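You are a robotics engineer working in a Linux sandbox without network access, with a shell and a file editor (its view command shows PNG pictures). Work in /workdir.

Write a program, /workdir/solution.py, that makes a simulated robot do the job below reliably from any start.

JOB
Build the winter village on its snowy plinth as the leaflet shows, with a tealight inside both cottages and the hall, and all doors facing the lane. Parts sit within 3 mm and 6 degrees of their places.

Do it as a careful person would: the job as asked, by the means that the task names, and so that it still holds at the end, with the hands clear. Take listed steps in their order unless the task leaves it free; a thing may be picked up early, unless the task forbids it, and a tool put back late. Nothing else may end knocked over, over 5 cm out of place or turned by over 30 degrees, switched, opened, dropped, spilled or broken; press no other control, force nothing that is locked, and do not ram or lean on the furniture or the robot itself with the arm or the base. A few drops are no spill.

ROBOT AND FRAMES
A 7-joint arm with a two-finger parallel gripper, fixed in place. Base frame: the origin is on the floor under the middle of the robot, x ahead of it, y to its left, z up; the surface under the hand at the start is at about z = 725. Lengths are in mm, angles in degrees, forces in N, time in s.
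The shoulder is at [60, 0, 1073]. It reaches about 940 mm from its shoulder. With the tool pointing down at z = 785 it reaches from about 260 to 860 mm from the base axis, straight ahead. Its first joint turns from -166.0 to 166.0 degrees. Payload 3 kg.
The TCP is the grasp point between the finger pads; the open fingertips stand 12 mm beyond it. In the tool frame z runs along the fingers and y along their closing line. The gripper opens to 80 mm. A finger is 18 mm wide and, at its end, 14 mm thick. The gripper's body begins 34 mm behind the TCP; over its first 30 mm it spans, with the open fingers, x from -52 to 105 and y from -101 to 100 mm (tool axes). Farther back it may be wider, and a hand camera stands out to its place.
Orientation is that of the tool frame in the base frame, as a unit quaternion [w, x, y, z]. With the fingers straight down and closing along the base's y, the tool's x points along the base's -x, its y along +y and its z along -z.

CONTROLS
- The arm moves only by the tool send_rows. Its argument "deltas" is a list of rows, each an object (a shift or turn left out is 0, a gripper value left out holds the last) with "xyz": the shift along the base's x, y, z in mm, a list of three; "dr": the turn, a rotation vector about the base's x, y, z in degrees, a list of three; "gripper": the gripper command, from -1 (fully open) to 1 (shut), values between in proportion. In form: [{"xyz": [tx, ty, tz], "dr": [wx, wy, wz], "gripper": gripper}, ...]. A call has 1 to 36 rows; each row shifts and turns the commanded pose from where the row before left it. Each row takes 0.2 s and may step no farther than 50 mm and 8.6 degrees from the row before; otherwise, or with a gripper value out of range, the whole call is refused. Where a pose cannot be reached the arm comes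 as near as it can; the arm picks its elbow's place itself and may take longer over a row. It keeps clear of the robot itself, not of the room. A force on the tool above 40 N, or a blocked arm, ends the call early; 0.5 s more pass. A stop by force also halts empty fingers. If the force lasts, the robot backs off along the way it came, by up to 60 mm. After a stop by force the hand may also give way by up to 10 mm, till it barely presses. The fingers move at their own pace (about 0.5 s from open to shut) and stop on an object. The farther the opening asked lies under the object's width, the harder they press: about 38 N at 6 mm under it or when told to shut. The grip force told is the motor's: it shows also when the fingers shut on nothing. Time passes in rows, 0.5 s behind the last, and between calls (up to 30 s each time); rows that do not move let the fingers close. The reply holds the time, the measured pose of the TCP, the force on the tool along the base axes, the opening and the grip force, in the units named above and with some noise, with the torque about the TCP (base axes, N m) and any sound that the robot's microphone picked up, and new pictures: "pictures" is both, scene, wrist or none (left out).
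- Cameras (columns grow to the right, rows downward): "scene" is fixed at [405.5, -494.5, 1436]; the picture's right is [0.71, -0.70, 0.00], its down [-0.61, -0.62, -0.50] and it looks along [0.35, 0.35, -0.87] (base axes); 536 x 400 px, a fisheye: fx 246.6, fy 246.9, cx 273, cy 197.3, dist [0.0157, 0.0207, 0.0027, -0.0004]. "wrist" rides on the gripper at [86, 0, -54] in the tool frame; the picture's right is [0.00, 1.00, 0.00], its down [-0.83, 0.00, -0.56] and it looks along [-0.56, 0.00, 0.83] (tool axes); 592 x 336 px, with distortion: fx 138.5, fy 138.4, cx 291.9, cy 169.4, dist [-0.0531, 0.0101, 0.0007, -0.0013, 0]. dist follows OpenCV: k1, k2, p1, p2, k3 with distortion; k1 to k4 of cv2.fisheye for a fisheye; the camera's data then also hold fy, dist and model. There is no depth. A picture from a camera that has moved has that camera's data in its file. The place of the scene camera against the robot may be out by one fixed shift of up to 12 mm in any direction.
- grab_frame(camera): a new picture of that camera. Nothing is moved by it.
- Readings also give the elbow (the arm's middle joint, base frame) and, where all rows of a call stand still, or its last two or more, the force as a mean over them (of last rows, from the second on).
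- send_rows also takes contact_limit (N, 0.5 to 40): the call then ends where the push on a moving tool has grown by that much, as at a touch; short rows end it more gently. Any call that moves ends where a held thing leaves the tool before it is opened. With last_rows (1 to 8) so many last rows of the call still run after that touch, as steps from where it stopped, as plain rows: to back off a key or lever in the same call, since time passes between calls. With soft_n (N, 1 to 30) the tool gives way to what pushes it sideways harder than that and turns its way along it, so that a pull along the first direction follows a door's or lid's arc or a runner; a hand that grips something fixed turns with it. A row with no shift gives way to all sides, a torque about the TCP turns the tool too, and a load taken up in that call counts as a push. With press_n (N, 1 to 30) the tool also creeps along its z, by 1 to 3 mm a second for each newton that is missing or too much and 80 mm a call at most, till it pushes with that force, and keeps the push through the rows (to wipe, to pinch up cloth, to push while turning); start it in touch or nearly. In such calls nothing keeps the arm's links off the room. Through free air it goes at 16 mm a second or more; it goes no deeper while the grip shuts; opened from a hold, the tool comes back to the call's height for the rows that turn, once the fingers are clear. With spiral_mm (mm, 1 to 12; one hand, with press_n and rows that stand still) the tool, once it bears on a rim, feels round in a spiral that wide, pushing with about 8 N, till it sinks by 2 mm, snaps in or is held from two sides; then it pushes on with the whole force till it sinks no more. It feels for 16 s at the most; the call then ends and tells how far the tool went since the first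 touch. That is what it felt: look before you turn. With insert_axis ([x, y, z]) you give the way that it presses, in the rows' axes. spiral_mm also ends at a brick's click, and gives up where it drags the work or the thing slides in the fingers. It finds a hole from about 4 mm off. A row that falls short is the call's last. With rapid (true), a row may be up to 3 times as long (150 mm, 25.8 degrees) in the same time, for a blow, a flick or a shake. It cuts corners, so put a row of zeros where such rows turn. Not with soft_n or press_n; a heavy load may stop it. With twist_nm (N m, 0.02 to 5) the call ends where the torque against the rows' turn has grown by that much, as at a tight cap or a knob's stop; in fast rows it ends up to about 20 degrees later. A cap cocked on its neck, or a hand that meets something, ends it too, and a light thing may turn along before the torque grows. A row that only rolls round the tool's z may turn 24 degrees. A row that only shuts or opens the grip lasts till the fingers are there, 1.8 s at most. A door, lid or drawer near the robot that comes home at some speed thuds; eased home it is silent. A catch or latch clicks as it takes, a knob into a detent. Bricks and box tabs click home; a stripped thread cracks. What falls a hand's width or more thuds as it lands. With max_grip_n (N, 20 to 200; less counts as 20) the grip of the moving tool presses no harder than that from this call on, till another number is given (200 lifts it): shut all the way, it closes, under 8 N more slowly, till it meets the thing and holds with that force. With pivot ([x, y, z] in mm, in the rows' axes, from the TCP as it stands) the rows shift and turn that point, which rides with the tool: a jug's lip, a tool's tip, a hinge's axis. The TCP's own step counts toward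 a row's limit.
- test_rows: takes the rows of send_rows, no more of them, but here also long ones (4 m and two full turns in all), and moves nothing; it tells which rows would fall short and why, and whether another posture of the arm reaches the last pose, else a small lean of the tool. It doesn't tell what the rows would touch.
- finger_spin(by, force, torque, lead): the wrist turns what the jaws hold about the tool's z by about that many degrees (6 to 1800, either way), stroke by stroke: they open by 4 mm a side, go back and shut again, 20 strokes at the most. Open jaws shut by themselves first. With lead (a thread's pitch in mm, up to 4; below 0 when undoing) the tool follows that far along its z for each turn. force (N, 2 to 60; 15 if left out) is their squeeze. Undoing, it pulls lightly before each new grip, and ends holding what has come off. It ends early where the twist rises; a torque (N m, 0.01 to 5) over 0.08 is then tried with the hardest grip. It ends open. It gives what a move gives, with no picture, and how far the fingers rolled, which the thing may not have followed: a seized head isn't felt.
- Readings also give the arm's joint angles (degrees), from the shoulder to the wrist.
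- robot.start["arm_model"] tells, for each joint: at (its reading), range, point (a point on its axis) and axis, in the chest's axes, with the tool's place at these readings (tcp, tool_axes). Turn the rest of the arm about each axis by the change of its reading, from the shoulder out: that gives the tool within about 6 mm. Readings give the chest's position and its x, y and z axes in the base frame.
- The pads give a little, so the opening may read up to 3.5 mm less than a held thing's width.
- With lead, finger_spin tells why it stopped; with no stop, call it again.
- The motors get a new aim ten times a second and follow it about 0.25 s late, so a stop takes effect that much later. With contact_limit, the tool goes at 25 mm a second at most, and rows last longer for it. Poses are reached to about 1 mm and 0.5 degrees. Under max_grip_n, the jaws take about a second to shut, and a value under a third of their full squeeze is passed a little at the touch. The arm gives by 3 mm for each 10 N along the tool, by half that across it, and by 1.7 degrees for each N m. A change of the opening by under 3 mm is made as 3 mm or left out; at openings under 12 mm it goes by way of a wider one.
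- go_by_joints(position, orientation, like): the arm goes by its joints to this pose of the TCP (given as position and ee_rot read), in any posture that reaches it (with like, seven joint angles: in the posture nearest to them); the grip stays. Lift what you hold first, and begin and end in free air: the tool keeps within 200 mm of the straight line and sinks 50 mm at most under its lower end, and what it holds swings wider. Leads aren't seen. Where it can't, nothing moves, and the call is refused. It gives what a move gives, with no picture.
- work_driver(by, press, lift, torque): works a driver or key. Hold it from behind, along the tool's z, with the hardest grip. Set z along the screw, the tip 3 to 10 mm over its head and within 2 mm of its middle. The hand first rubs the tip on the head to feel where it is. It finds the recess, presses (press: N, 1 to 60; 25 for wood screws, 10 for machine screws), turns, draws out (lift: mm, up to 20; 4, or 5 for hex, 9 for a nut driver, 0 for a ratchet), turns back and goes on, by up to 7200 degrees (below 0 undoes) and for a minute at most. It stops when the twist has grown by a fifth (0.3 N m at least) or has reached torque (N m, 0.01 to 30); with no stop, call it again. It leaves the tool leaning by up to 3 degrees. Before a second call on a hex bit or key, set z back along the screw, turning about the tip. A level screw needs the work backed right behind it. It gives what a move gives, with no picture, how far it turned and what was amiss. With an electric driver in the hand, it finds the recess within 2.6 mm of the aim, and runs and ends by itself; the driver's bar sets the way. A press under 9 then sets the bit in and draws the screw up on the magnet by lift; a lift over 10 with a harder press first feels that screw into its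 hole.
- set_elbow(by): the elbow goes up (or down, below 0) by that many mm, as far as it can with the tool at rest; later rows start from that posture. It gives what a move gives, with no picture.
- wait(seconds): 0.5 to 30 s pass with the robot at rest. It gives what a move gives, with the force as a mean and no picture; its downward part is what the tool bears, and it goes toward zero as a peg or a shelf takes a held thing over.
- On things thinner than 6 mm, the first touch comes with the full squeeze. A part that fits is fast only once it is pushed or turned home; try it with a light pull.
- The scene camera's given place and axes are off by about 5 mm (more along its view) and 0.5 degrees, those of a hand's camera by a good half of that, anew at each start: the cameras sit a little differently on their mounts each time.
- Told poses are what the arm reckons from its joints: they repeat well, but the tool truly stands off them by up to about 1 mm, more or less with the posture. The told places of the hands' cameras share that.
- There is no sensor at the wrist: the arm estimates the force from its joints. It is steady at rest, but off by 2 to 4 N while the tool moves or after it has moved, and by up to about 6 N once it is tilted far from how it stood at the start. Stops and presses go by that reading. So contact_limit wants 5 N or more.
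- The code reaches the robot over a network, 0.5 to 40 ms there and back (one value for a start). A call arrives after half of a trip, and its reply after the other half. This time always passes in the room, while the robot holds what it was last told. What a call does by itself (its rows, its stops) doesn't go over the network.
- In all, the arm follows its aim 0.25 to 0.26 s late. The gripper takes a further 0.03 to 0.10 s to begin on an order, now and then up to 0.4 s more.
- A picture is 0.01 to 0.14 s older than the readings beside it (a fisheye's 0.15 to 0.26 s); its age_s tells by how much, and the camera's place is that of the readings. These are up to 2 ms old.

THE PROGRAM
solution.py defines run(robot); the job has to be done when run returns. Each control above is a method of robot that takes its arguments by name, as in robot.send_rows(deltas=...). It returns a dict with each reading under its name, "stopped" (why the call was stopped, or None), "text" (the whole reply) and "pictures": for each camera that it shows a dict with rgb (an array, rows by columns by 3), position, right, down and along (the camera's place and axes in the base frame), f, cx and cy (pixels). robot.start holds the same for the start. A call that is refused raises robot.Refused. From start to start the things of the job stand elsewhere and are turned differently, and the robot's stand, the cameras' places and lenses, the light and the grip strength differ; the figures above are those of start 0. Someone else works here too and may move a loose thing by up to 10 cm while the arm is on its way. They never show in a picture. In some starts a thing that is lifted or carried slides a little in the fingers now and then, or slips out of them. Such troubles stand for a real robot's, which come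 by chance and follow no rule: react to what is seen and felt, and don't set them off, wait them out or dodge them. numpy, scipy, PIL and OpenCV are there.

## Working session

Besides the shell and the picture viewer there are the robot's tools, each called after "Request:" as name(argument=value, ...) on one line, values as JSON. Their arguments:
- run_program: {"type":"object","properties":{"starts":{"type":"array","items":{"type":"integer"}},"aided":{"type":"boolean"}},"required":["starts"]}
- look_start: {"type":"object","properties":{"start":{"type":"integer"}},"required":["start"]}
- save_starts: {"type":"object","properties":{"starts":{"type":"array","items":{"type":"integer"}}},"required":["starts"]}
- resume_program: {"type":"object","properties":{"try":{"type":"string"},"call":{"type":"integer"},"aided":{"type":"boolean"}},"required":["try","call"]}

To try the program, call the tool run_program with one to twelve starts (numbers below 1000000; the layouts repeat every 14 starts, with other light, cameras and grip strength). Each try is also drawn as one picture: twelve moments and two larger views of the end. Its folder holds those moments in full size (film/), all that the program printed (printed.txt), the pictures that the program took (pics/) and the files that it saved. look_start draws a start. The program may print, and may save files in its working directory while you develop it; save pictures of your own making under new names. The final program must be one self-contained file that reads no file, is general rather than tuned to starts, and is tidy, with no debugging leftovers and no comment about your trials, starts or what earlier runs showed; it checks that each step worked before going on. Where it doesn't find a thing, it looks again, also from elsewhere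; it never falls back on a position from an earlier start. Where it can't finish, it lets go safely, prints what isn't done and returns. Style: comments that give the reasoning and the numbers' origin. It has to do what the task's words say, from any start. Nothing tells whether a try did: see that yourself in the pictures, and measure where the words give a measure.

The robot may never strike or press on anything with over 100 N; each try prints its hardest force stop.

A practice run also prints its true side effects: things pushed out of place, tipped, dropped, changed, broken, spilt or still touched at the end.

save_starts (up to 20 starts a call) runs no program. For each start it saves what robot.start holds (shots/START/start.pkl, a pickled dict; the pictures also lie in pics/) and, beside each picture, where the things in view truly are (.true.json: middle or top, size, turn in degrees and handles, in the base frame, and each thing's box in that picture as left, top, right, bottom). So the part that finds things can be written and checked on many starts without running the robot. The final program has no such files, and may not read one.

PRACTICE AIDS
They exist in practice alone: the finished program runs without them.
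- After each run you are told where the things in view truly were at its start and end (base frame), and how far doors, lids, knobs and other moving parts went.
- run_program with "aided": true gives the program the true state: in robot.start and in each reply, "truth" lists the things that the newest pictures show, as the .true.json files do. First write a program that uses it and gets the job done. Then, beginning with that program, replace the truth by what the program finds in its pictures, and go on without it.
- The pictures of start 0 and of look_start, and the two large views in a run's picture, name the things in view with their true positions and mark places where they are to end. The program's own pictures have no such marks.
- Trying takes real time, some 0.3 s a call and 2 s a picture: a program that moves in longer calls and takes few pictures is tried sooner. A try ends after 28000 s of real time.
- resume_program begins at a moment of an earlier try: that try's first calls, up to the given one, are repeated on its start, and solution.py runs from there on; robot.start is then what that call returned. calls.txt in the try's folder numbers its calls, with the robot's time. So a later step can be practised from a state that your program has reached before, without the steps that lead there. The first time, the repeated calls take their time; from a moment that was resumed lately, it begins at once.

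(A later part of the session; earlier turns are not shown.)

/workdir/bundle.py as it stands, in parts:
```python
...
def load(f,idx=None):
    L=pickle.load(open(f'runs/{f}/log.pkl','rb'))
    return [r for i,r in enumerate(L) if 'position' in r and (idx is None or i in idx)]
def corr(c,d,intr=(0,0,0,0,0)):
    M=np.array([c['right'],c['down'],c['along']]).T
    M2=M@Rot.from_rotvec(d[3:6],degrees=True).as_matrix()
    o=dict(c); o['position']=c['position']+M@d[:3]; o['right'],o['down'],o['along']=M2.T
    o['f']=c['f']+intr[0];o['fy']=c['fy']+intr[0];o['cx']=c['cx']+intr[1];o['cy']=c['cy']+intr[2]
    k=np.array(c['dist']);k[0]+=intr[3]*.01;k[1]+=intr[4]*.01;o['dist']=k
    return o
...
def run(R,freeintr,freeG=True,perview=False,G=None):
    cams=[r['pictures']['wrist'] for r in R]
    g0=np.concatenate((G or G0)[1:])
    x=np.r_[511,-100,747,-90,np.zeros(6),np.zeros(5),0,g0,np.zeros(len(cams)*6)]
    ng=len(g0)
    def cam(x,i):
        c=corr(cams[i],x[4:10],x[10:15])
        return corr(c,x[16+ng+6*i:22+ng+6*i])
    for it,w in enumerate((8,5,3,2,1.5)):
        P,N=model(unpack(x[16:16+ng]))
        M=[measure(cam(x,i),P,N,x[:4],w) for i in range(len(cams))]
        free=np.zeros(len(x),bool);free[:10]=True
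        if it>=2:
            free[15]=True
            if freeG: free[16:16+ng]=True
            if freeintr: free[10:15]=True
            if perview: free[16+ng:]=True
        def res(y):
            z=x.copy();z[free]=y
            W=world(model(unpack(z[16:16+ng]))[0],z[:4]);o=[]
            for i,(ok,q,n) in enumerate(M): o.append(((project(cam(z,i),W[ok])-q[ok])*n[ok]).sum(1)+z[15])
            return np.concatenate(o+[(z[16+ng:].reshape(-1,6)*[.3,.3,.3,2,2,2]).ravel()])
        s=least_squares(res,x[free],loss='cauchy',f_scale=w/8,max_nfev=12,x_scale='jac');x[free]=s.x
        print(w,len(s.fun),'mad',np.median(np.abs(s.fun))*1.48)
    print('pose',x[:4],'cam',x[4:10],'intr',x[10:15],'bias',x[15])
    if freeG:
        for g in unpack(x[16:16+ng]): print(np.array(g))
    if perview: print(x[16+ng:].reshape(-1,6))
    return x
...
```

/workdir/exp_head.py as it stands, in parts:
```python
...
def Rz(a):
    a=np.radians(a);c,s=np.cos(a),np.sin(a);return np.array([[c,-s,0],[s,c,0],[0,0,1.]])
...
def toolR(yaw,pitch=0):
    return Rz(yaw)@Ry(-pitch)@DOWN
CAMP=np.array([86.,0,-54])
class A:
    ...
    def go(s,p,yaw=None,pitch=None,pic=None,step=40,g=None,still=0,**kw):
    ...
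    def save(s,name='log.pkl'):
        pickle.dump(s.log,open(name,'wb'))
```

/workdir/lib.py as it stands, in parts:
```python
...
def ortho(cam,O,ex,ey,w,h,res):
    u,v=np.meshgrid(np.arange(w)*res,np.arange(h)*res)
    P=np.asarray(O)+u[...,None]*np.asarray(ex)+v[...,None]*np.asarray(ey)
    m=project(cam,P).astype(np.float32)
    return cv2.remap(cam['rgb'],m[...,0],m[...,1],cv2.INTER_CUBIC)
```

Request:
run_program(starts=[4])

```text
start 4: the program crashed; ended at 14 s after 8 calls; force stops 0; side effects: none; picture: runs/007_start4/film.png
truly, at the start (base frame, mm): snowy plinth middle [511.0, -100.0, 736.0], turned -90.0 degrees; battery tealight middle [688.0, -105.0, 743.0], turned 36.0 degrees; red cottage middle [528.0, -398.0, 756.0], turned -58.0 degrees; short snowy roof middle [739.0, -398.0, 754.0], turned 158.0 degrees; battery tealight middle [670.0, -31.0, 743.0], turned 10.0 degrees; cream church hall middle [353.0, 286.0, 756.0], turned -82.0 degrees; long snowy roof middle [757.0, 248.0, 755.0], turned 60.0 degrees; battery tealight middle [664.0, -261.0, 743.0], turned 118.0 degrees; blue cottage middle [675.0, 69.0, 756.0], turned -180.0 degrees; short snowy roof middle [368.0, -510.0, 754.0], turned 138.0 degrees; cream church tower middle [359.0, 1.0, 769.0], turned -119.0 degrees; brown belfry middle [530.0, 270.0, 744.0], turned 4.0 degrees; teal spire middle [485.0, 333.0, 756.0], turned 92.0 degrees; green wooden fir middle [431.0, -380.0, 762.0], turned 24.0 degrees; green wooden fir middle [639.0, -452.0, 762.0], turned 144.0 degrees; green wooden fir middle [557.0, -502.0, 762.0], turned -150.0 degrees
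truly, at the end (base frame, mm): snowy plinth middle [511.0, -100.0, 736.0], turned -90.0 degrees; battery tealight middle [688.0, -105.0, 743.0], turned 36.0 degrees; red cottage middle [528.0, -398.0, 756.0], turned -58.0 degrees; short snowy roof middle [739.0, -398.0, 754.0], turned 158.0 degrees; battery tealight middle [670.0, -31.0, 743.0], turned 10.0 degrees; cream church hall middle [353.0, 286.0, 756.0], turned -82.0 degrees; long snowy roof middle [757.0, 248.0, 755.0], turned 60.0 degrees; battery tealight middle [664.0, -261.0, 743.0], turned 118.0 degrees; blue cottage middle [675.0, 69.0, 756.0], turned -180.0 degrees; short snowy roof middle [368.0, -510.0, 754.0], turned 138.0 degrees; cream church tower middle [359.0, 1.0, 769.0], turned -119.0 degrees; brown belfry middle [530.0, 270.0, 744.0], turned 4.0 degrees; teal spire middle [485.0, 333.0, 756.0], turned 92.0 degrees; green wooden fir middle [431.0, -380.0, 762.0], turned 24.0 degrees; green wooden fir middle [639.0, -452.0, 762.0], turned 144.0 degrees; green wooden fir middle [557.0, -502.0, 762.0], turned -150.0 degrees
go [372.5 401.5 890. ] -60 [-1.1   0.27 -0.8 ] [-0.04  0.07 -0.05] None [-3.0, 0.7, -1.3] 79.9 [-49.3, -61.6, 107.2, 118.4, 20.5, 65.5, 104.4]
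go [372.5 401.5 812.6] -60 [-0.2  -0.23 -0.53] [-0.    0.22  0.08] None [-2.7, 0.1, -1.3] 79.9 [-52.9, -69.3, 114.0, 116.4, 28.3, 61.2, 104.5]
go [372.5 401.5 890. ] -60 [-0.6   0.37  0.  ] [0.31 0.33 0.16] None [-2.3, -0.2, -0.8] 79.9 [-48.2, -64.6, 105.6, 118.3, 24.1, 66.4, 101.6]
go [481.2 343.3 890. ] -70 [-0.54 -0.14 -0.6 ] [-0.16 -0.07  0.11] None [-2.3, -0.5, -0.1] 79.9 [-65.2, -67.6, 106.3, 112.1, 24.7, 66.7, 99.3]
go [481.2 343.3 807.6] -70 [-0.64  0.36 -0.03] [-0.08 -0.13  0.15] None [-2.8, -0.6, -1.2] 79.9 [-69.1, -73.1, 113.9, 110.1, 29.2, 61.7, 102.1]
go [481.2 343.3 890. ] -70 [-0.34 -0.04  0.  ] [ 0.2  -0.07 -0.04] None [-2.5, 1.5, -1.8] 79.9 [-65.5, -66.8, 106.6, 112.3, 24.2, 66.4, 99.7]
go [535.2 267.  890. ] 150 [-31.4  44.6   0.5] [  -0.04   -0.15 -125.56] None [-1.5, 2.3, -1.1] 79.9 [-103.9, -25.5, 141.5, 149.7, -0.2, -33.1, 22.2]
SHORT t: 13.5
position: [503.8, 311.6, 890.5]
ee_rot: [0.374, -0.196, 0.903, 0.08]
wrist_force: [-1.5, 2.3, -1.1]
wrist_torque: [-0.43, -0.15, 0.04]
finger_gap: 79.9
finger_force: 0.0
joint angles: [-103.9, -25.5, 141.5, 149.7, -0.2, -33.1, 22.2]
elbow: [157.0, 176.0, 1330.0]
out of reach, approached as far as the arm can: row 13 (row 13: joint 6 at its end (1 is at the shoulder); short by 3.0 mm and 8.0 degrees)
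joints allow a turn about the tool's z of: [110.0, -230.0]
chest position: [0.0, 0.0, 1073.1]
chest axes: [[1.0, -0.0001, 0.0], [0.0001, 1.0, 0.0], [0.0, 0.0, 1.0]]
Traceback (most recent call last):
  File "solution.py", line 53, in run
    view('belfry',530,270,150,45,105,780)
    ~~~~^^^^^^^^^^^^^^^^^^^^^^^^^^^^^^^^^
  File "solution.py", line 50, in view
    r=a.go(p,pic='wrist'); r['tag']=(n,x,y,w)
  File "solution.py", line 31, in go
    r=s.r.send_rows(deltas=rows[:36],**k); rows=rows[36:]
Refused: row 1 steps farther than a row can; nothing moved
```

```bash
cd /workdir; cat > kin.py <<'E'
class Kinematics:
    def __init__(self, start):
        m = start['arm_model']
        chest, axes = np.array(start['chest position']), np.array(start['chest axes'])
        self.q0 = np.array(m['at'])
        self.low, self.high = np.array(m['range']).T
        self.points = chest + np.array(m['point']) @ axes
        self.axes = np.array(m['axis']) @ axes
        self.tcp = chest + np.array(m['tcp']) @ axes
        self.tool = (np.array(m['tool_axes']) @ axes).T

    def forward(self, q):
        turns = Rot.from_rotvec(self.axes * np.radians(q - self.q0)[:, None]).as_matrix()
        R, t, points, axes = np.eye(3), np.zeros(3), [], []
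        for turn, point, axis in zip(turns, self.points, self.axes):
            points.append(R @ point + t)
            axes.append(R @ axis)
            t = t + R @ (point - turn @ point)
            R = R @ turn
        return R @ self.tcp + t, R @ self.tool, np.array(points), np.array(axes)

    def solve(self, p, R, q, relax=0.0, steps=30):
        q = np.array(q, float)
        for _ in range(steps):
            at, turned, points, axes = self.forward(q)
            miss = np.r_[(p - at) / 300, Rot.from_matrix(R @ turned.T).as_rotvec()]
            J = np.vstack([np.cross(axes, at - points).T / 300, axes.T])
            inverse = J.T @ np.linalg.inv(J @ J.T + 1e-3 * np.eye(6))
            pull = np.array([0, 0, -relax * np.radians(q[2]), 0, 0, 0, 0])
            step = np.degrees(inverse @ miss + pull - inverse @ (J @ pull))
            q = np.clip(q + step * min(1, 25 / (np.abs(step).max() + 1e-9)), self.low + 3, self.high - 3)
            if np.abs(step).max() < .2:
                break
        return q if np.abs(miss).max() < .005 else None
E
cat exp_head.py kin.py > solution.py; cat >> solution.py <<'E'
def run(robot):
    a=A(robot); K=Kinematics(robot.start)
    def view(n,x,y,w,pitch,d,z):
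        c=np.array([x,y,z])-Rz(w)@[d,0,0]; R=toolR(w,pitch); p=c-R@CAMP
        az=np.degrees(np.arctan2(p[1],p[0]-60)); top=np.array([p[0],p[1],900])
        q=K.solve(p,R,[az,25,0,120,0,35,az-w],.3,80)
        q=None if q is None else K.solve(top,R,q)
        if q is None: print('no ik',n,w); return
        if a.p[2]<890: a.go([a.p[0],a.p[1],900])
        qq=Rot.from_matrix(R).as_quat()
        try: r=robot.go_by_joints(position=top.tolist(),orientation=[qq[3],*qq[:3]],like=q.tolist())
        except robot.Refused as e: print('refused',n,e); return
        print('joints',q,r['joint angles'],np.array(r['position'])-top,r['t']-a.last['t'],r['stopped'])
        a.p=top;a.R=R;a.yaw=w;a.pitch=pitch
        r=a.go(p,pic='wrist'); r['tag']=(n,x,y,w); a.save()
    view('lamp',378,392,-20,35,110,800)
    view('spire',485,333,-70,40,110,785)
    view('belfry',530,270,150,40,105,780)
    view('long',757,248,60,30,125,820)
    view('long',757,248,-30,40,120,800)
    view('long',757,248,15,10,110,860)
    view('blue',675,69,0,20,120,840)
    view('blue',675,69,90,10,120,860)
    view('blue',675,69,-80,10,120,860)
    view('tea',664,-261,0,40,100,790)
    view('tea',664,-261,60,10,80,835)
    view('fir',431,-380,-90,35,110,800)
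    view('fir',431,-380,10,35,110,800)
    view('roof',368,-510,48,40,125,800)
    view('roof',368,-510,-42,25,105,830)
    view('roof',368,-510,-100,10,100,865)
    view('fence',543,-602,-50,20,70,845)
    view('fence',543,-602,-140,35,115,805)
    view('fence',543,-602,0,35,100,800)
    view('fence',543,-602,100,10,90,830)
E
```

```text
(no output)
```

Request:
run_program(starts=[4])

```text
start 4: the program ran to its end; ended at 110 s after 53 calls; force stops 0; side effects: none; picture: runs/008_start4/film.png
truly, at the start (base frame, mm): snowy plinth middle [511.0, -100.0, 736.0], turned -90.0 degrees; battery tealight middle [688.0, -105.0, 743.0], turned 36.0 degrees; red cottage middle [528.0, -398.0, 756.0], turned -58.0 degrees; short snowy roof middle [739.0, -398.0, 754.0], turned 158.0 degrees; battery tealight middle [670.0, -31.0, 743.0], turned 10.0 degrees; cream church hall middle [353.0, 286.0, 756.0], turned -82.0 degrees; long snowy roof middle [757.0, 248.0, 755.0], turned 60.0 degrees; battery tealight middle [664.0, -261.0, 743.0], turned 118.0 degrees; blue cottage middle [675.0, 69.0, 756.0], turned -180.0 degrees; short snowy roof middle [368.0, -510.0, 754.0], turned 138.0 degrees; cream church tower middle [359.0, 1.0, 769.0], turned -119.0 degrees; brown belfry middle [530.0, 270.0, 744.0], turned 4.0 degrees; teal spire middle [485.0, 333.0, 756.0], turned 92.0 degrees; green wooden fir middle [431.0, -380.0, 762.0], turned 24.0 degrees; green wooden fir middle [639.0, -452.0, 762.0], turned 144.0 degrees; green wooden fir middle [557.0, -502.0, 762.0], turned -150.0 degrees
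truly, at the end (base frame, mm): snowy plinth middle [511.0, -100.0, 736.0], turned -90.0 degrees; battery tealight middle [688.0, -105.0, 743.0], turned 36.0 degrees; red cottage middle [528.0, -398.0, 756.0], turned -58.0 degrees; short snowy roof middle [739.0, -398.0, 754.0], turned 158.0 degrees; battery tealight middle [670.0, -31.0, 743.0], turned 10.0 degrees; long snowy roof middle [757.0, 248.0, 755.0], turned 60.0 degrees; battery tealight middle [664.0, -261.0, 743.0], turned 118.0 degrees; blue cottage middle [675.0, 69.0, 756.0], turned -180.0 degrees; short snowy roof middle [368.0, -510.0, 754.0], turned 138.0 degrees; cream church tower middle [359.0, 1.0, 769.0], turned -119.0 degrees; brown belfry middle [530.0, 270.0, 744.0], turned 4.0 degrees; green wooden fir middle [431.0, -380.0, 762.0], turned 24.0 degrees; green wooden fir middle [639.0, -452.0, 762.0], turned 144.0 degrees; green wooden fir middle [557.0, -502.0, 762.0], turned -150.0 degrees; black lamp post middle [378.0, -627.0, 763.0], turned -128.0 degrees; brown picket fence middle [547.0, -614.0, 744.0], turned 34.0 degrees
1.1] 79.9 [-71.4, 32.7, 0.7, 99.1, 35.6, 73.5, -136.7]
joints [-79.02  18.03  20.8  133.92  14.74   5.51 -32.89] [-77.8, 17.8, 19.8, 133.8, 16.0, 5.8, -33.7] [0.05 0.17 0.4 ] 3.8999999999999915 None
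go [ 364.9 -507.2  817.4] -42 [ 0.25 -0.43 -0.1 ] [ 0.12  0.07 -0.13] None [-3.0, 0.8, 0.1] 79.9 [-77.2, 30.6, 19.2, 131.4, 14.9, -4.3, -35.6]
go [ 364.9 -507.2  900. ] -42 [0.15 0.27 0.2 ] [ 0.24  0.05 -0.07] None [-1.6, -0.8, -0.3] 79.9 [-77.9, 17.8, 19.9, 133.8, 15.9, 5.9, -33.6]
joints [-57.48  18.36  -0.32 123.75 -12.86  31.09  52.85] [-55.1, 18.4, -2.8, 123.6, -11.1, 31.2, 51.7] [-0.53 -0.24 -0.2 ] 2.700000000000003 None
go [ 369.  -504.2  826.8] -100 [ 0.27 -0.04  0.25] [ 0.22 -0.09 -0.09] None [-0.8, 1.5, -0.6] 79.9 [-53.9, 27.5, -4.3, 123.1, -12.0, 22.8, 53.4]
go [ 369.  -504.2  900. ] -100 [-0.53  0.56  0.  ] [ 0.22 -0.09 -0.09] None [-0.7, 0.0, 1.2] 79.9 [-53.7, 18.3, -4.1, 123.9, -10.3, 31.1, 51.1]
joints [-51.44  47.66   0.24  78.6    0.48  33.75  -1.67] [-51.1, 47.7, -0.2, 78.5, 1.2, 33.8, -2.4] [-0.02 -0.07 -0.6 ] 2.0999999999999943 None
go [ 561.8 -624.4  823.7] -50 [ 0.08  0.53 -0.17] [-0.01 -0.06  0.16] None [-0.8, -1.0, -0.7] 79.9 [-50.9, 55.5, -0.4, 76.6, 1.5, 27.9, -2.5]
go [ 561.8 -624.4  900. ] -50 [-0.52  0.03 -0.3 ] [-0.01 -0.06  0.16] None [-1.9, 0.7, -0.5] 79.9 [-50.7, 47.6, -0.7, 78.7, 1.7, 33.7, -2.6]
joints [-42.19  57.83  -0.64  56.73 -35.7   74.04 110.2 ] [-40.5, 58.1, -3.7, 56.5, -32.9, 73.6, 109.1] [ 0.6  -0.13 -0.3 ] 3.299999999999997 None
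go [ 553.4 -593.3  810.1] -140 [ 0.1  -0.13 -0.19] [0.23 0.14 0.13] None [-2.2, 0.0, 1.5] 79.9 [-40.2, 67.0, -5.1, 53.4, -32.4, 68.5, 111.9]
go [ 553.4 -593.3  900. ] -140 [-0.4  -0.03 -0.6 ] [0.33 0.18 0.1 ] None [-3.0, 0.9, 1.3] 79.9 [-40.7, 57.9, -3.4, 56.8, -33.2, 73.5, 109.0]
joints [-53.72  43.9   -1.26  84.65  48.27  40.04 -89.36] [-54.1, 43.9, -0.8, 84.6, 48.0, 40.1, -89.1] [-0.02 -0.1   0.  ] 5.3999999999999915 None
go [ 544.4 -602.   805.1] 0 [ 0.18  0.   -0.09] [ 0.14 -0.02 -0.07] None [-2.7, 2.0, -2.1] 79.9 [-55.8, 54.2, 2.3, 80.6, 51.0, 34.6, -95.0]
go [ 544.4 -602.   900. ] 0 [-0.52  0.1  -0.8 ] [ 0.25  0.09 -0.04] None [-1.3, 0.6, -1.9] 79.9 [-54.7, 43.9, -0.1, 84.7, 47.2, 39.8, -88.8]
joints [ -52.66   64.38    0.87   40.36    3.87   84.13 -152.93] [-52.0, 64.0, -0.7, 41.0, 5.2, 83.8, -153.3] [-0.49  0.09 -0.7 ] 2.200000000000003 None
go [ 542.3 -598.   791.8] 100 [-0.39  0.79 -0.15] [-0.07  0.09  0.03] None [-1.1, 1.8, -1.9] 79.9 [-52.1, 73.6, -0.2, 39.4, 4.9, 75.9, -153.7]
```

```bash
cd /workdir; cat > sideview.py <<'E'
from bundle import *
L=pickle.load(open('runs/008_start4/log.pkl','rb'))
CAL=np.array([-4.63,-0.52,-4.08,-0.09,-0.2,0.09])
pos={'lamp':(378,392),'spire':(485,333),'belfry':(530,270),'long':(757,248),'blue':(675,69),'tea':(664,-261),'fir':(431,-380),'roof':(368,-510),'fence':(547,-614)}
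ims=[]
for i,r in enumerate(L):
    n,x,y,w=r['tag']
    if i not in (0,1,2,4,9,11,13,16): continue
    c=corr(r['pictures']['wrist'],CAL,(0,-.5,-.5,0,0))
    x,y=pos[n]; e=Rz(w)@[0,-1,0]; res=.2
    O=np.array([x,y,725.3+85])-e*48
    im=ortho(c,O,e,[0,0,-1],480,560,res)[:,:,::-1].copy()
    im=np.clip(255*(im/255.)**.8*1.1,0,255).astype(np.uint8)
    for z in range(0,85,10): v=int((85-z)/res); cv2.line(im,(0,v),(20,v),(0,0,255),1); cv2.line(im,(236,v),(244,v),(0,0,255),1); cv2.putText(im,str(z),(22,v+4),0,.45,(0,0,255),1)
    for s in range(-40,41,10): u=int((s+48)/res); cv2.line(im,(u,545),(u,560),(0,0,255),1)
    cv2.putText(im,f'{i} {n} {w}',(300,20),0,.6,(0,255,255),2); ims.append(im)
print([(i,r['tag']) for i,r in enumerate(L)])
cv2.imwrite('v/a.png',np.vstack([np.hstack(ims[:4]),np.hstack(ims[4:8])]))
E
python3 sideview.py
```

```text
[(0, ('belfry', 530, 270, 150)), (1, ('long', 757, 248, 60)), (2, ('long', 757, 248, -30)), (3, ('long', 757, 248, 15)), (4, ('blue', 675, 69, 0)), (5, ('blue', 675, 69, 90)), (6, ('blue', 675, 69, -80)), (7, ('tea', 664, -261, 0)), (8, ('tea', 664, -261, 60)), (9, ('fir', 431, -380, -90)), (10, ('fir', 431, -380, 10)), (11, ('roof', 368, -510, 48)), (12, ('roof', 368, -510, -42)), (13, ('roof', 368, -510, -100)), (14, ('fence', 543, -602, -50)), (15, ('fence', 543, -602, -140)), (16, ('fence', 543, -602, 0)), (17, ('fence', 543, -602, 100))]
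```

View /workdir/v/a.png

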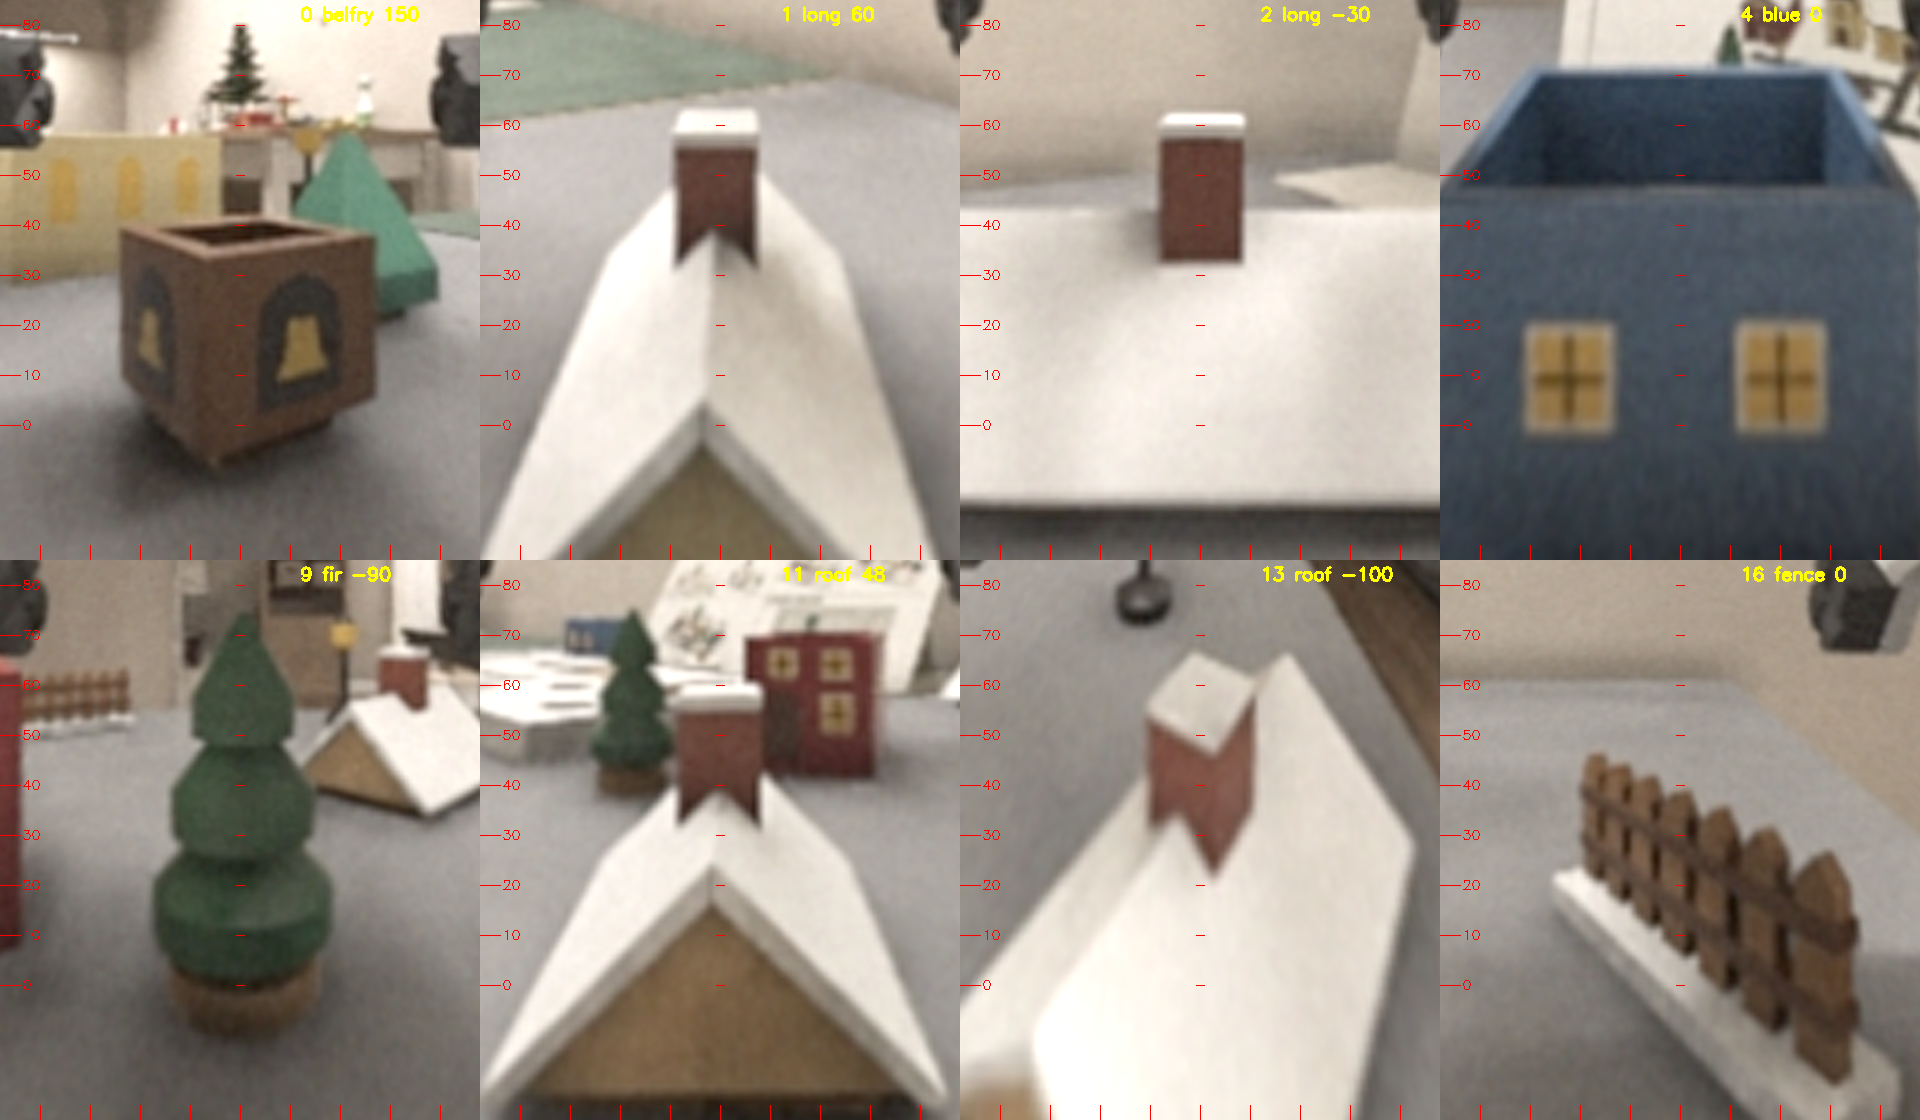

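```bash
mkdir -p /workdir/src; cd /workdir/src; cat > 00_head.py <<'E'
"""Builds the winter village on its plinth, step by step as the leaflet shows.

The hand's camera is calibrated on the plinth and the parts are found by colour and outline. Each
part is then measured again from close by, gripped, measured in the hand together with the plinth,
and lowered into its recess, which leaves it 0.8 mm of play a side. Lengths are in mm, angles in
degrees, and poses are 4 x 4 matrices in the base frame unless said otherwise.
"""
import itertools

import cv2
import numpy as np
from scipy.spatial import ConvexHull
from scipy.spatial.transform import Rotation

E
cat > 10_geometry.py <<'E'

# ---------------------------------------------------------------------------------- geometry

def frame(position=(0, 0, 0), yaw=0.0, pitch=0.0):
    """The pose at a position, turned about z and then about its own y."""
    pose = np.eye(4)
    pose[:3, :3] = Rotation.from_euler('ZY', [yaw, pitch], degrees=True).as_matrix()
    pose[:3, 3] = position
    return pose


def tool_frame(position=(0, 0, 0), yaw=0.0, lean=0.0):
    """A pose of the TCP. The camera faces towards yaw; lean swings the fingers that way."""
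    return frame(position, yaw, 180 - lean)


def carry(pose, points):
    return np.asarray(points, float) @ pose[:3, :3].T + pose[:3, 3]


def invert(pose):
    return np.linalg.inv(pose)


def nudge(pose, step):
    """The pose shifted by step[:3] and turned about its origin by the rotation vector step[3:]."""
    moved = pose.copy()
    moved[:3, 3] += step[:3]
    if len(step) > 3:
        moved[:3, :3] = Rotation.from_rotvec(step[3:], degrees=True).as_matrix() @ pose[:3, :3]
    return moved


def step_between(start, end):
    """The step for which nudge(start, step) is end."""
    turn = Rotation.from_matrix(end[:3, :3] @ start[:3, :3].T).as_rotvec(degrees=True)
    return np.r_[end[:3, 3] - start[:3, 3], turn]


def raised(pose, height):
    return nudge(pose, np.array([0.0, 0.0, height]))


def yaw_of(pose):
    """The turn about z, read from the y axis, which stays level when the tool leans."""
    return np.degrees(np.arctan2(-pose[0, 1], pose[1, 1]))


def wrap(angle):
    return (angle + 180) % 360 - 180


def unit(vectors):
    return vectors / np.maximum(np.linalg.norm(vectors, axis=-1, keepdims=True), 1e-9)


def box(width, depth, bottom, top, x=0.0, y=0.0):
    return np.array([[x + i * width / 2, y + j * depth / 2, z]
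                     for i in (-1, 1) for j in (-1, 1) for z in (bottom, top)])


def ring(diameter, z, x=0.0, y=0.0, corners=40):
    angles = np.arange(corners) * 2 * np.pi / corners
    return np.c_[x + diameter / 2 * np.cos(angles), y + diameter / 2 * np.sin(angles),
                 np.full(corners, z)]


def rectangle(width, depth, z, x=0.0, y=0.0):
    return np.array([[x + i * width / 2, y + j * depth / 2, z]
                     for i, j in ((1, 1), (-1, 1), (-1, -1), (1, -1))])


def lathe(*profile):
    """The corners of a turned solid, from (diameter, height) pairs."""
    return np.vstack([ring(diameter, z) for diameter, z in profile])


def prism(section, length, axis):
    """The corners of a solid with the given (across, z) section that runs along x or y."""
    corners = np.array([[end, across, z] for across, z in section for end in (-length / 2, length / 2)])
    return corners if axis == 'x' else corners[:, [1, 0, 2]]


def edge_samples(start, end, left, right, spacing):
    """Rows of point, direction and the two faces' normals along an edge, clear of its corners."""
    length = np.linalg.norm(end - start)
    count = max(1, int(length / spacing) - 1)
    along = (np.arange(count) + 1) / (count + 1)
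    points = start + along[:, None] * (end - start)
    return np.c_[points, np.tile(np.r_[(end - start) / length, left, right], (count, 1))]


class Solid:
    """A convex piece of a thing, in one colour."""

    def __init__(self, corners, colour=None):
        self.hull = ConvexHull(corners)
        self.corners = self.hull.points[self.hull.vertices]
        self.planes = np.unique(self.hull.equations.round(4), axis=0)
        self.colour = colour

    def edges(self, spacing):
        normals, rows = self.hull.equations[:, :3], []
        for face, neighbours in enumerate(self.hull.neighbors):
            for corner, other in enumerate(neighbours):
                if other > face and normals[face] @ normals[other] < 0.9999:
                    ends = self.hull.points[np.delete(self.hull.simplices[face], corner)]
                    rows.append(edge_samples(*ends, normals[face], normals[other], spacing))
        return np.vstack(rows)

    def distance(self, points):
        """How far points lie outside (a little short of the truth beyond edges and corners)."""
        return (points @ self.planes[:, :3].T + self.planes[:, 3]).max(axis=-1)

    def hides(self, points, eye, grow):
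        """Whether the solid, grown by so much, lies on the lines of sight from eye to points."""
        depth = points @ self.planes[:, :3].T + self.planes[:, 3] - grow
        rate = (eye - points) @ self.planes[:, :3].T
        crossing = -depth / np.where(np.abs(rate) < 1e-9, 1e-9, rate)
        enter = np.where(rate <= -1e-9, crossing, 0).max(axis=1).clip(0)
        leave = np.where(rate > -1e-9, crossing, 1).min(axis=1).clip(None, 1)
        return enter < leave


class Shape:
    """Solids, plus rims: closed anticlockwise lines on faces that look up, such as openings."""

    def __init__(self, solids, rims=(), spacing=2.0):
        self.solids = [Solid(corners, colour) for colour, corners in solids]
        self.corners = np.vstack([solid.corners for solid in self.solids])
        self.height = self.corners[:, 2].max()
        self.radius = np.linalg.norm(self.corners[:, :2], axis=1).max()
        rows = [solid.edges(spacing) for solid in self.solids]
        up = np.array([0.0, 0.0, 1.0])
        for rim in rims:
            for start, end in zip(rim, np.roll(rim, -1, axis=0)):
                rows.append(edge_samples(start, end, up, unit(np.cross(up, end - start)), spacing))
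        self.edges = np.vstack(rows)

    def distance(self, points):
        return np.min([solid.distance(points) for solid in self.solids], axis=0)

    def hides(self, points, eye, grow):
        return np.any([solid.hides(points, eye, grow) for solid in self.solids], axis=0)

    def seen_edges(self, eye):
        """The edge samples that show from eye: outlines and sharp creases that nothing covers."""
        sight = unit(eye - self.edges[:, :3])
        left, right = ((self.edges[:, i:i + 3] * sight).sum(axis=1) for i in (6, 9))
        sharp = (self.edges[:, 6:9] * self.edges[:, 9:]).sum(axis=1) < 0.85
        edges = self.edges[(np.maximum(left, right) > 0) & (sharp | (left * right < 0))]
        return edges[~self.hides(edges[:, :3], eye, -0.1)]

E
cat > 30_view.py <<'E'

# ------------------------------------------------------------------------------------ pictures

class Camera:
    """The hand's camera: its lens, and its true place on the tool as far as it is known."""

    def __init__(self, start):
        picture = start['pictures']['wrist']
        self.focal = np.array([picture['f'], picture.get('fy', picture['f'])])
        # The told centre counts from the first pixel's corner, arrays from its middle.
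        self.centre = np.array([picture['cx'], picture['cy']]) - 0.5
        self.dist = np.array(picture['dist'], float)
        self.told_mount = frame(CAMERA_PLACE)
        self.told_mount[:3, :3] = told_pose(start)[:3, :3].T @ self.axes(picture)
        self.mount = self.told_mount.copy()

    @staticmethod
    def axes(picture):
        return Rotation.from_matrix(np.c_[picture['right'], picture['down'], picture['along']]).as_matrix()

    def project(self, points):
        """Pixels of points given in the camera's frame; those behind it fall far outside."""
        k1, k2, p1, p2, k3 = self.dist
        depth = np.maximum(points[..., 2], 1e-3)
        x, y = (np.clip(points[..., i] / depth, -4, 4) for i in (0, 1))
        r2 = x * x + y * y
        gain = 1 + r2 * (k1 + r2 * (k2 + r2 * k3))
        return np.stack([x * gain + 2 * p1 * x * y + p2 * (r2 + 2 * x * x),
                         y * gain + p1 * (r2 + 2 * y * y) + 2 * p2 * x * y], -1) * self.focal + self.centre

    def rays(self, pixels):
        flat = ((np.asarray(pixels, float) - self.centre) / self.focal).reshape(-1, 1, 2)
        ideal = cv2.undistortPointsIter(flat, np.eye(3), self.dist, None, None, (cv2.TERM_CRITERIA_COUNT, 30, 0))
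        return np.c_[ideal.reshape(-1, 2), np.ones(len(flat))]


def told_pose(reply):
    pose = frame(reply['position'])
    pose[:3, :3] = Rotation.from_quat(np.roll(reply['ee_rot'], -1)).as_matrix()
    return pose


def sample(image, pixels):
    """The image, interpolated at pixels of any leading shape."""
    flat = pixels.reshape(-1, 2).astype(np.float32)
    rows = np.pad(flat, ((0, -len(flat) % 1024), (0, 0))).reshape(-1, 1024, 2)
    values = cv2.remap(image, rows, None, cv2.INTER_CUBIC, borderMode=cv2.BORDER_REPLICATE)
    return values.reshape(-1, *image.shape[2:])[:len(flat)].reshape(*pixels.shape[:-1], *image.shape[2:])


class View:
    """One picture of the hand's camera, with the pose of the tool and of its fingers."""

    def __init__(self, camera, reply):
        picture = reply['pictures']['wrist']
        self.camera = camera
        # The picture's axes are told more finely than the tool's quaternion.
        self.tool = frame(reply['position'])
        self.tool[:3, :3] = camera.axes(picture) @ camera.told_mount[:3, :3].T
        self.hand = hand_outline(reply['finger_gap'])
        self.rgb = cv2.GaussianBlur(picture['rgb'].astype(np.float32) / 255, (0, 0), 0.6)
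        # Lenses blur light, not its coded values: edges lie true only in linear light.
        self.light = cv2.GaussianBlur((picture['rgb'].astype(np.float32) / 255) ** 2.2, (0, 0), 0.6)

    @property
    def pose(self):
        return self.tool @ self.camera.mount

    def project(self, points):
        return self.camera.project(carry(invert(self.pose), points))

    def shows(self, points, others=()):
        """Whether points are in the picture and hidden by neither the hand nor (shape, pose)s."""
        pixels = self.project(points)
        seen = ((pixels > 5) & (pixels < np.array(self.rgb.shape[1::-1]) - 6)).all(axis=1)
        eye = self.pose[:3, 3]
        for shape, pose in [(self.hand, self.tool), *others]:
            back = invert(pose)
            seen[seen] = ~shape.hides(carry(back, points[seen]), carry(back, eye), 1.5)
        return seen

    def find_edges(self, points, directions, reach):
        """Looks for the edge near each point, across its direction and up to reach pixels away.

        Returns the pixels found, the normals searched along and the edges' contrast.
        """
        pixels = self.project(points)
        along = unit(self.project(points + 0.5 * directions) - pixels)
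        normals = along[:, ::-1] * (1, -1)
        offsets = np.arange(-reach - 1, reach + 1.1, 0.25)
        lines = pixels[:, None] + offsets[:, None] * normals[:, None]
        profile = sum(sample(self.light, lines + k * along[:, None]) for k in (-1, 0, 1)) / 3
        slope = np.linalg.norm(profile[:, 4:] - profile[:, :-4], axis=2)
        offsets = offsets[2:-2]
        # Contrast is judged against the local light, so that dark edges count like bright ones.
        contrast = slope / np.sqrt(profile[:, 2:-2].mean(axis=2).clip(0) + 0.01)
        peaks = (slope[:, 1:-1] >= slope[:, :-2]) & (slope[:, 1:-1] > slope[:, 2:])
        merit = peaks * np.sqrt(contrast[:, 1:-1]) * np.exp(-0.5 * (offsets[1:-1] / reach) ** 2)
        rows, best = np.arange(len(points)), merit.argmax(axis=1) + 1
        before, peak, after = (slope[rows, best + k] for k in (-1, 0, 1))
        shift = offsets[best] + 0.125 * np.clip((after - before) / (2 * peak - before - after + 1e-9), -1, 1)
        return pixels + shift[:, None] * normals, normals, contrast[rows, best] * (merit.max(axis=1) > 0)

E
cat > ../dims.py <<'E'
import sys,pickle,glob
for f in ['00_head','10_geometry']: exec(open(f'/workdir/src/{f}.py').read())
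CAMERA_PLACE=(86,0,-54)
def hand_outline(gap):
    S=[(None,box(60,202,-100,-35))]
    for s in (-1,1):
        g=gap/2
        S.append((None,box(18,14,-10,12,y=s*(g+7))))
        S.append((None,np.vstack([rectangle(18,12,-9,y=s*(g+9)),rectangle(22,24,-35,y=s*(g+18))])))
    return Shape(S,spacing=50)
exec(open('/workdir/src/30_view.py').read())
from scipy.optimize import least_squares
np.set_printoptions(suppress=True,precision=2,linewidth=200)
def load(run,cal=None,start=4):
    st=pickle.load(open(f'/workdir/shots/{start}/start.pkl','rb')); st.setdefault('pictures',st)
    cam=Camera(st)
    if cal is not None: cam.mount=nudge(cam.told_mount,cal)
    L=pickle.load(open(f'/workdir/runs/{run}/log.pkl','rb'))
    V=[]
    for r in L:
        if 'position' in r: v=View(cam,r); v.tag=r.get('tag'); V.append(v)
    return V
def draw(v,shape,pose,size=70,k=4,found=None):
    eye=carry(invert(pose),v.pose[:3,3]); e=shape.seen_edges(eye); P=carry(pose,e[:,:3]); P=P[v.shows(P)]
    c=v.project(carry(pose,[[0,0,shape.height/2]]))[0].astype(int); c=np.clip(c,size,[592-size,336-size])
    im=(v.rgb[c[1]-size:c[1]+size,c[0]-size:c[0]+size,::-1]**.8*255).clip(0,255).astype(np.uint8)
    im=cv2.resize(im,None,fx=k,fy=k,interpolation=cv2.INTER_CUBIC)
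    for p in v.project(P): cv2.circle(im,tuple((((p-c+size+.5)*k-.5)*16).astype(int)),12,(255,0,255),-1,cv2.LINE_AA,4)
    return im[::-1,::-1].copy()
def tile(ims,n,name):
    ims=list(ims)
    while len(ims)%n: ims.append(ims[0]*0)
    cv2.imwrite(f'/workdir/v/{name}.png',np.vstack([np.hstack(ims[i:i+n]) for i in range(0,len(ims),n)]))
def fitdims(make,d0,V,pose,sig=2.0,reaches=(3,2,1.5,1.2,1.2),free=(0,1,5),cal=False,zsig=None):
    d=np.array(d0,float); d0=d.copy()
    for reach in reaches:
        sh=make(*d); rows=[];rs=[];ws=[]
        for v in V:
            eye=carry(invert(pose),v.pose[:3,3]); e=sh.seen_edges(eye); e=e[v.shows(carry(pose,e[:,:3]))]
            P=carry(pose,e[:,:3]); q,n,c=v.find_edges(P,e[:,3:6]@pose[:3,:3].T,reach)
            r=((q-v.project(P))*n).sum(1); J=[]
            for k in free:
                s=np.zeros(6);s[k]=.05; J.append(((v.project(carry(nudge(pose,s),e[:,:3]))-v.project(P))*n).sum(1)/.05)
            if cal:
                for k in range(6):
                    s=np.zeros(6);s[k]=.05; m=v.camera.mount; p0=v.project(P); v.camera.mount=nudge(m,s); J.append(((v.project(P)-p0)*n).sum(1)/.05); v.camera.mount=m
            rows.append((v,e,n,P,J)); rs.append(r); ws.append(np.clip(c/.08,0,1)**2)
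        from scipy.spatial import cKDTree
        for k in range(len(d)):
            d2=d.copy(); d2[k]+=.02; s2=make(*d2); tr=cKDTree(np.c_[s2.edges[:,:3],np.abs(s2.edges[:,3:6])*3])
            for v,e,n,P,J in rows:
                e2=s2.edges[tr.query(np.c_[e[:,:3],np.abs(e[:,3:6])*3])[1]]; dd=e2[:,:3]-e[:,:3]; dd-=e[:,3:6]*(dd*e[:,3:6]).sum(1)[:,None]
                dd[np.linalg.norm(dd,axis=1)>.1]=0
                J.append(((v.project(carry(pose,e[:,:3]+dd))-v.project(P))*n).sum(1)/.02)
        J=np.vstack([np.array(x[4]).T for x in rows]); r=np.concatenate(rs); w0=np.concatenate(ws)
        m=J.shape[1]-len(d); pr=np.r_[np.full(m,1e-4),np.full(len(d),1/sig**2)]; x0=np.r_[np.zeros(m),d0-d]; x=np.zeros(J.shape[1])
        for i in range(10):
            w=w0/(1+((r-J@x)/(reach/4))**2)/.5**2
            H=(J.T*w)@J+np.diag(pr); x=np.linalg.solve(H,(J.T*w)@r+pr*x0)
        s=np.zeros(6); s[list(free)]=x[:len(free)]; pose=nudge(pose,s); d=d+x[m:]
        if cal: V[0].camera.mount=nudge(V[0].camera.mount,x[len(free):m])
    print('n',len(r),'mad',np.median(np.abs(r-J@x)[w0>.5])*1.48,'pose',pose[:3,3],round(yaw_of(pose),2),'\n dims',d,'\n sd  ',np.sqrt(np.diag(np.linalg.inv(H)))[m:])
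    return make(*d),pose,d
E
cd ..; cat > d1.py <<'E'
exec(open('dims.py').read())
def plinth(g=1.6,T=39.6,dep=6,W=440,D=200):
    rims=[rectangle(w+g,d+g,22,x,y) for x,y,w,d in [(-165,40,58,76),(168,40,58,76),(34,50,100,58),(-62,50,42,42),(-35,-62,80,18)]]
    rims+=[ring(d+g,22,x,y) for x,y,d in [(-190,-62,30),(108,-20,30),(185,-62,30),(-118,-62,24),(75,-68,24)]]
    s=Shape([('white',box(W,D,0,22))],rims,4)
    t=Shape([('white',box(440,200,0,22))],[ring(T,22-dep,x,y) for x,y in [(-165,40),(168,40),(34,50)]],400)
    s.edges=np.vstack([s.edges[s.edges[:,2]>21.9],t.edges[(t.edges[:,2]>12)&(t.edges[:,2]<20)]]); s.hides=lambda p,e,g:np.zeros(len(p),bool)
    return s
V=load('006_start4',np.array([3,-4.6,-3,0,0,0.]))[:19]
import time;t=time.time()
sh,pose,d=fitdims(plinth,[1.6,39.6,6,440,200],V,frame([510.5,-100,725],-90),reaches=(4,3,2,1.5,1.2),free=(0,1,2,5),cal=True)
print(step_between(V[0].camera.told_mount,V[0].camera.mount),time.time()-t)
E
python3 d1.py
```

```text
n 13898 mad 0.16779462641549553 pose [ 511.13 -100.21  725.43] -90.03 
 dims [  1.61  39.41   6.81 439.66 199.71] 
 sd   [0.02 0.04 0.04 0.05 0.03]
[ 2.6  -4.73 -3.21  0.11 -0.04  0.16] 3.3495073318481445
```

```bash
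cd /workdir; cat > d2.py <<'E'
exec(open('dims.py').read())
CAL=np.array([2.6,-4.73,-3.21,0.11,-0.04,0.16]); Z=725.4
V=load('004_start4',CAL)[:12]+load('008_start4',CAL)
by=lambda *n:[v for v in V if v.tag[0] in n]
ims=[]
def show(sh,pose,Vs):
    for v in Vs[:4]: ims.append(draw(v,sh,pose,60,4))
def walls(w,d,h,t): return Shape([('c',box(w,d,0,h))],[rectangle(w-2*t,d-2*t,h)])
sh,p,d=fitdims(walls,[100,58,62,4],by('hall'),frame([353,286,Z],-82))
sh,p,d=fitdims(walls,[58,76,62,4],by('blue'),frame([675,69,Z],180))
def belfry(w,z0,h,s,sp): return Shape([('c',box(w,w,z0,h)),('c',box(sp,sp,0,z0+1))],[rectangle(s,s,h)])
sh,p,d=fitdims(belfry,[38,5,39,27,27],by('belfry'),frame([530,270,Z],4)); show(sh,p,by('belfry')[1:3])
def spire(w,z0,z1,top,tw,b,bz): return Shape([('c',np.vstack([box(w,w,z0,z1),rectangle(tw,tw,top)])),('a',lathe((b*.4,bz-b*.46),(b*.85,bz-b*.26),(b,bz),(b*.85,bz+b*.26),(b*.4,bz+b*.46)))])
sh,p,d=fitdims(spire,[41,5,12,57,2,5,59.5],by('spire')+by('belfry')[-1:],frame([485,333,Z],92)); show(sh,p,by('spire')[:1]+by('belfry')[-1:])
def lamp(f,z0,z1,post,l,z2,z3,cap,z4): return Shape([('k',lathe((f,0),(f,z0),(post+1,z1))),('k',lathe((post,z0),(post,z2+1))),('a',lathe((l,z2),(l,z3))),('k',lathe((cap,z3),(cap,z3+.6),(1,z4)))])
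sh,p,d=fitdims(lamp,[24,6,10,5,15,54,67,17,76],by('lamp')+by('hall')[2:],frame([378,392,Z],0)); show(sh,p,by('lamp')[:2])
def tea(D,h,f,top): return Shape([('w',lathe((D,0),(D,h))),('a',lathe((f*.7,h),(f,h+6),(1,top)))])
sh,p,d=fitdims(tea,[38,19,7,36],by('tea'),frame([664,-261,Z],0)); show(sh,p,by('tea'))
def fir(f,fh,a0,a1,a2,a3,a4,b0,b1,b2,b3,b4,c0,c1,c2,top):
    return Shape([('b',lathe((f,0),(f,fh))),('g',lathe((a0,a1),(a0,a2),(a3,a4))),('g',lathe((b0,b1),(b0,b2),(b3,b4))),('g',lathe((c0,c1),(c0,c2),(1.5,top)))])
sh,p,d=fitdims(fir,[30,8,36,11,19,18,31,28,31,38,14,51,20,51,57,75],by('fir'),frame([431,-380,Z],0)); show(sh,p,by('fir'))
def roof(L,W,z0,zr,t,c,top,inset,ax):
    S=[('w',prism([(0,zr),(0,zr-t),(s*W/2,z0),(s*W/2,z0+t)],L,ax)) for s in (-1,1)]
    return Shape([('w',prism([(0,zr),(-W/2,z0),(W/2,z0),(-W/2,z0+t),(W/2,z0+t)],L,ax)),('r',box(c,c,zr-10,top-2)),('w',box(c+inset,c+inset,top-2,top))])
sh,p,d=fitdims(lambda *a:roof(*a,'y'),[82,64,5,39,2,16,59,.5],by('roof'),frame([368,-510,Z],138)); show(sh,p,by('roof'))
sh,p,d=fitdims(lambda *a:roof(*a,'x'),[106,64,5,41,2,16,61,.5],by('long'),frame([757,248,Z],60)); show(sh,p,by('long'))
def fence(L,W,h,pitch,pw,t,z1,z2):
    return Shape([('w',box(L,W,0,h))]+[('b',prism([(-pw/2,h),(pw/2,h),(-pw/2,z1),(pw/2,z1),(0,z2)],t,'y')+[k*pitch,0,0]) for k in range(-3,4)])
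sh,p,d=fitdims(fence,[80,18,6,11.5,8,3,33,38],by('fence'),frame([547,-614,Z],34)); show(sh,p,by('fence'))
tile(ims[:12],4,'a');tile(ims[12:],4,'b')
E
python3 d2.py
```

```text
n 1167 mad 0.22742938126076773 pose [354.04 286.04 725.4 ] -81.89 
 dims [99.49 57.49 62.03  3.58] 
 sd   [0.06 0.05 0.03 0.04]
n 984 mad 0.29525249164928763 pose [674.98  69.05 725.4 ] -179.25 
 dims [57.67 75.41 61.95  3.53] 
 sd   [0.07 0.08 0.04 0.05]
n 699 mad 0.33136205287049686 pose [530.2  269.99 725.4 ] 4.03 
 dims [37.73  7.83 39.15 27.91 24.73] 
 sd   [0.07 0.13 0.04 0.12 0.42]
n 1090 mad 0.33460884831514237 pose [485.95 332.87 725.4 ] 92.06 
 dims [41.09  7.39 18.13 58.65  5.23  5.36 62.69] 
 sd   [0.15 0.22 0.26 0.79 0.69 0.09 0.05]
n 886 mad 0.32421139203758914 pose [378.99 391.27 725.4 ] 33.41 
 dims [23.53  9.5  10.    5.31 14.74 55.09 66.53 16.65 75.74] 
 sd   [0.1  0.12 2.   0.09 0.18 0.16 0.07 0.09 0.07]
n 296 mad 0.422733577505376 pose [ 663.88 -261.93  725.4 ] 86.24 
 dims [37.25 20.26  7.81 36.99] 
 sd   [0.14 0.1  0.22 0.08]
n 399 mad 0.45774148722833635 pose [ 431.23 -380.07  725.4 ] -4.56 
 dims [28.12  8.69 35.57 11.47 21.2  18.22 31.37 28.59 31.98 39.3  13.5  50.38 20.72 50.49 57.9  74.93] 
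 sd   [0.3  0.22 0.21 0.19 0.16 1.75 1.18 0.32 0.2  0.59 1.58 1.3  0.29 0.13 0.45 0.06]
n 817 mad 0.2518266995681568 pose [ 368.51 -510.69  725.4 ] 138.2 
 dims [81.64 64.78  8.55 41.03 -0.06 16.06 59.01 -0.87] 
 sd   [0.13 0.09 0.21 0.1  0.36 0.11 0.08 0.21]
n 920 mad 0.23820749607203615 pose [757.05 247.66 725.4 ] 59.93 
 dims [105.4   64.03   5.42  43.2    3.53  16.01  61.15  -0.12] 
 sd   [0.12 0.09 0.15 0.07 0.16 0.11 0.07 0.2 ]
n 1607 mad 0.4854466651703458 pose [ 546.56 -614.06  725.4 ] 33.93 
 dims [80.64 15.65  7.2  11.21  7.24  3.94 35.95 39.6 ] 
 sd   [0.22 0.11 0.09 0.01 0.06 0.08 0.17 0.14]
```

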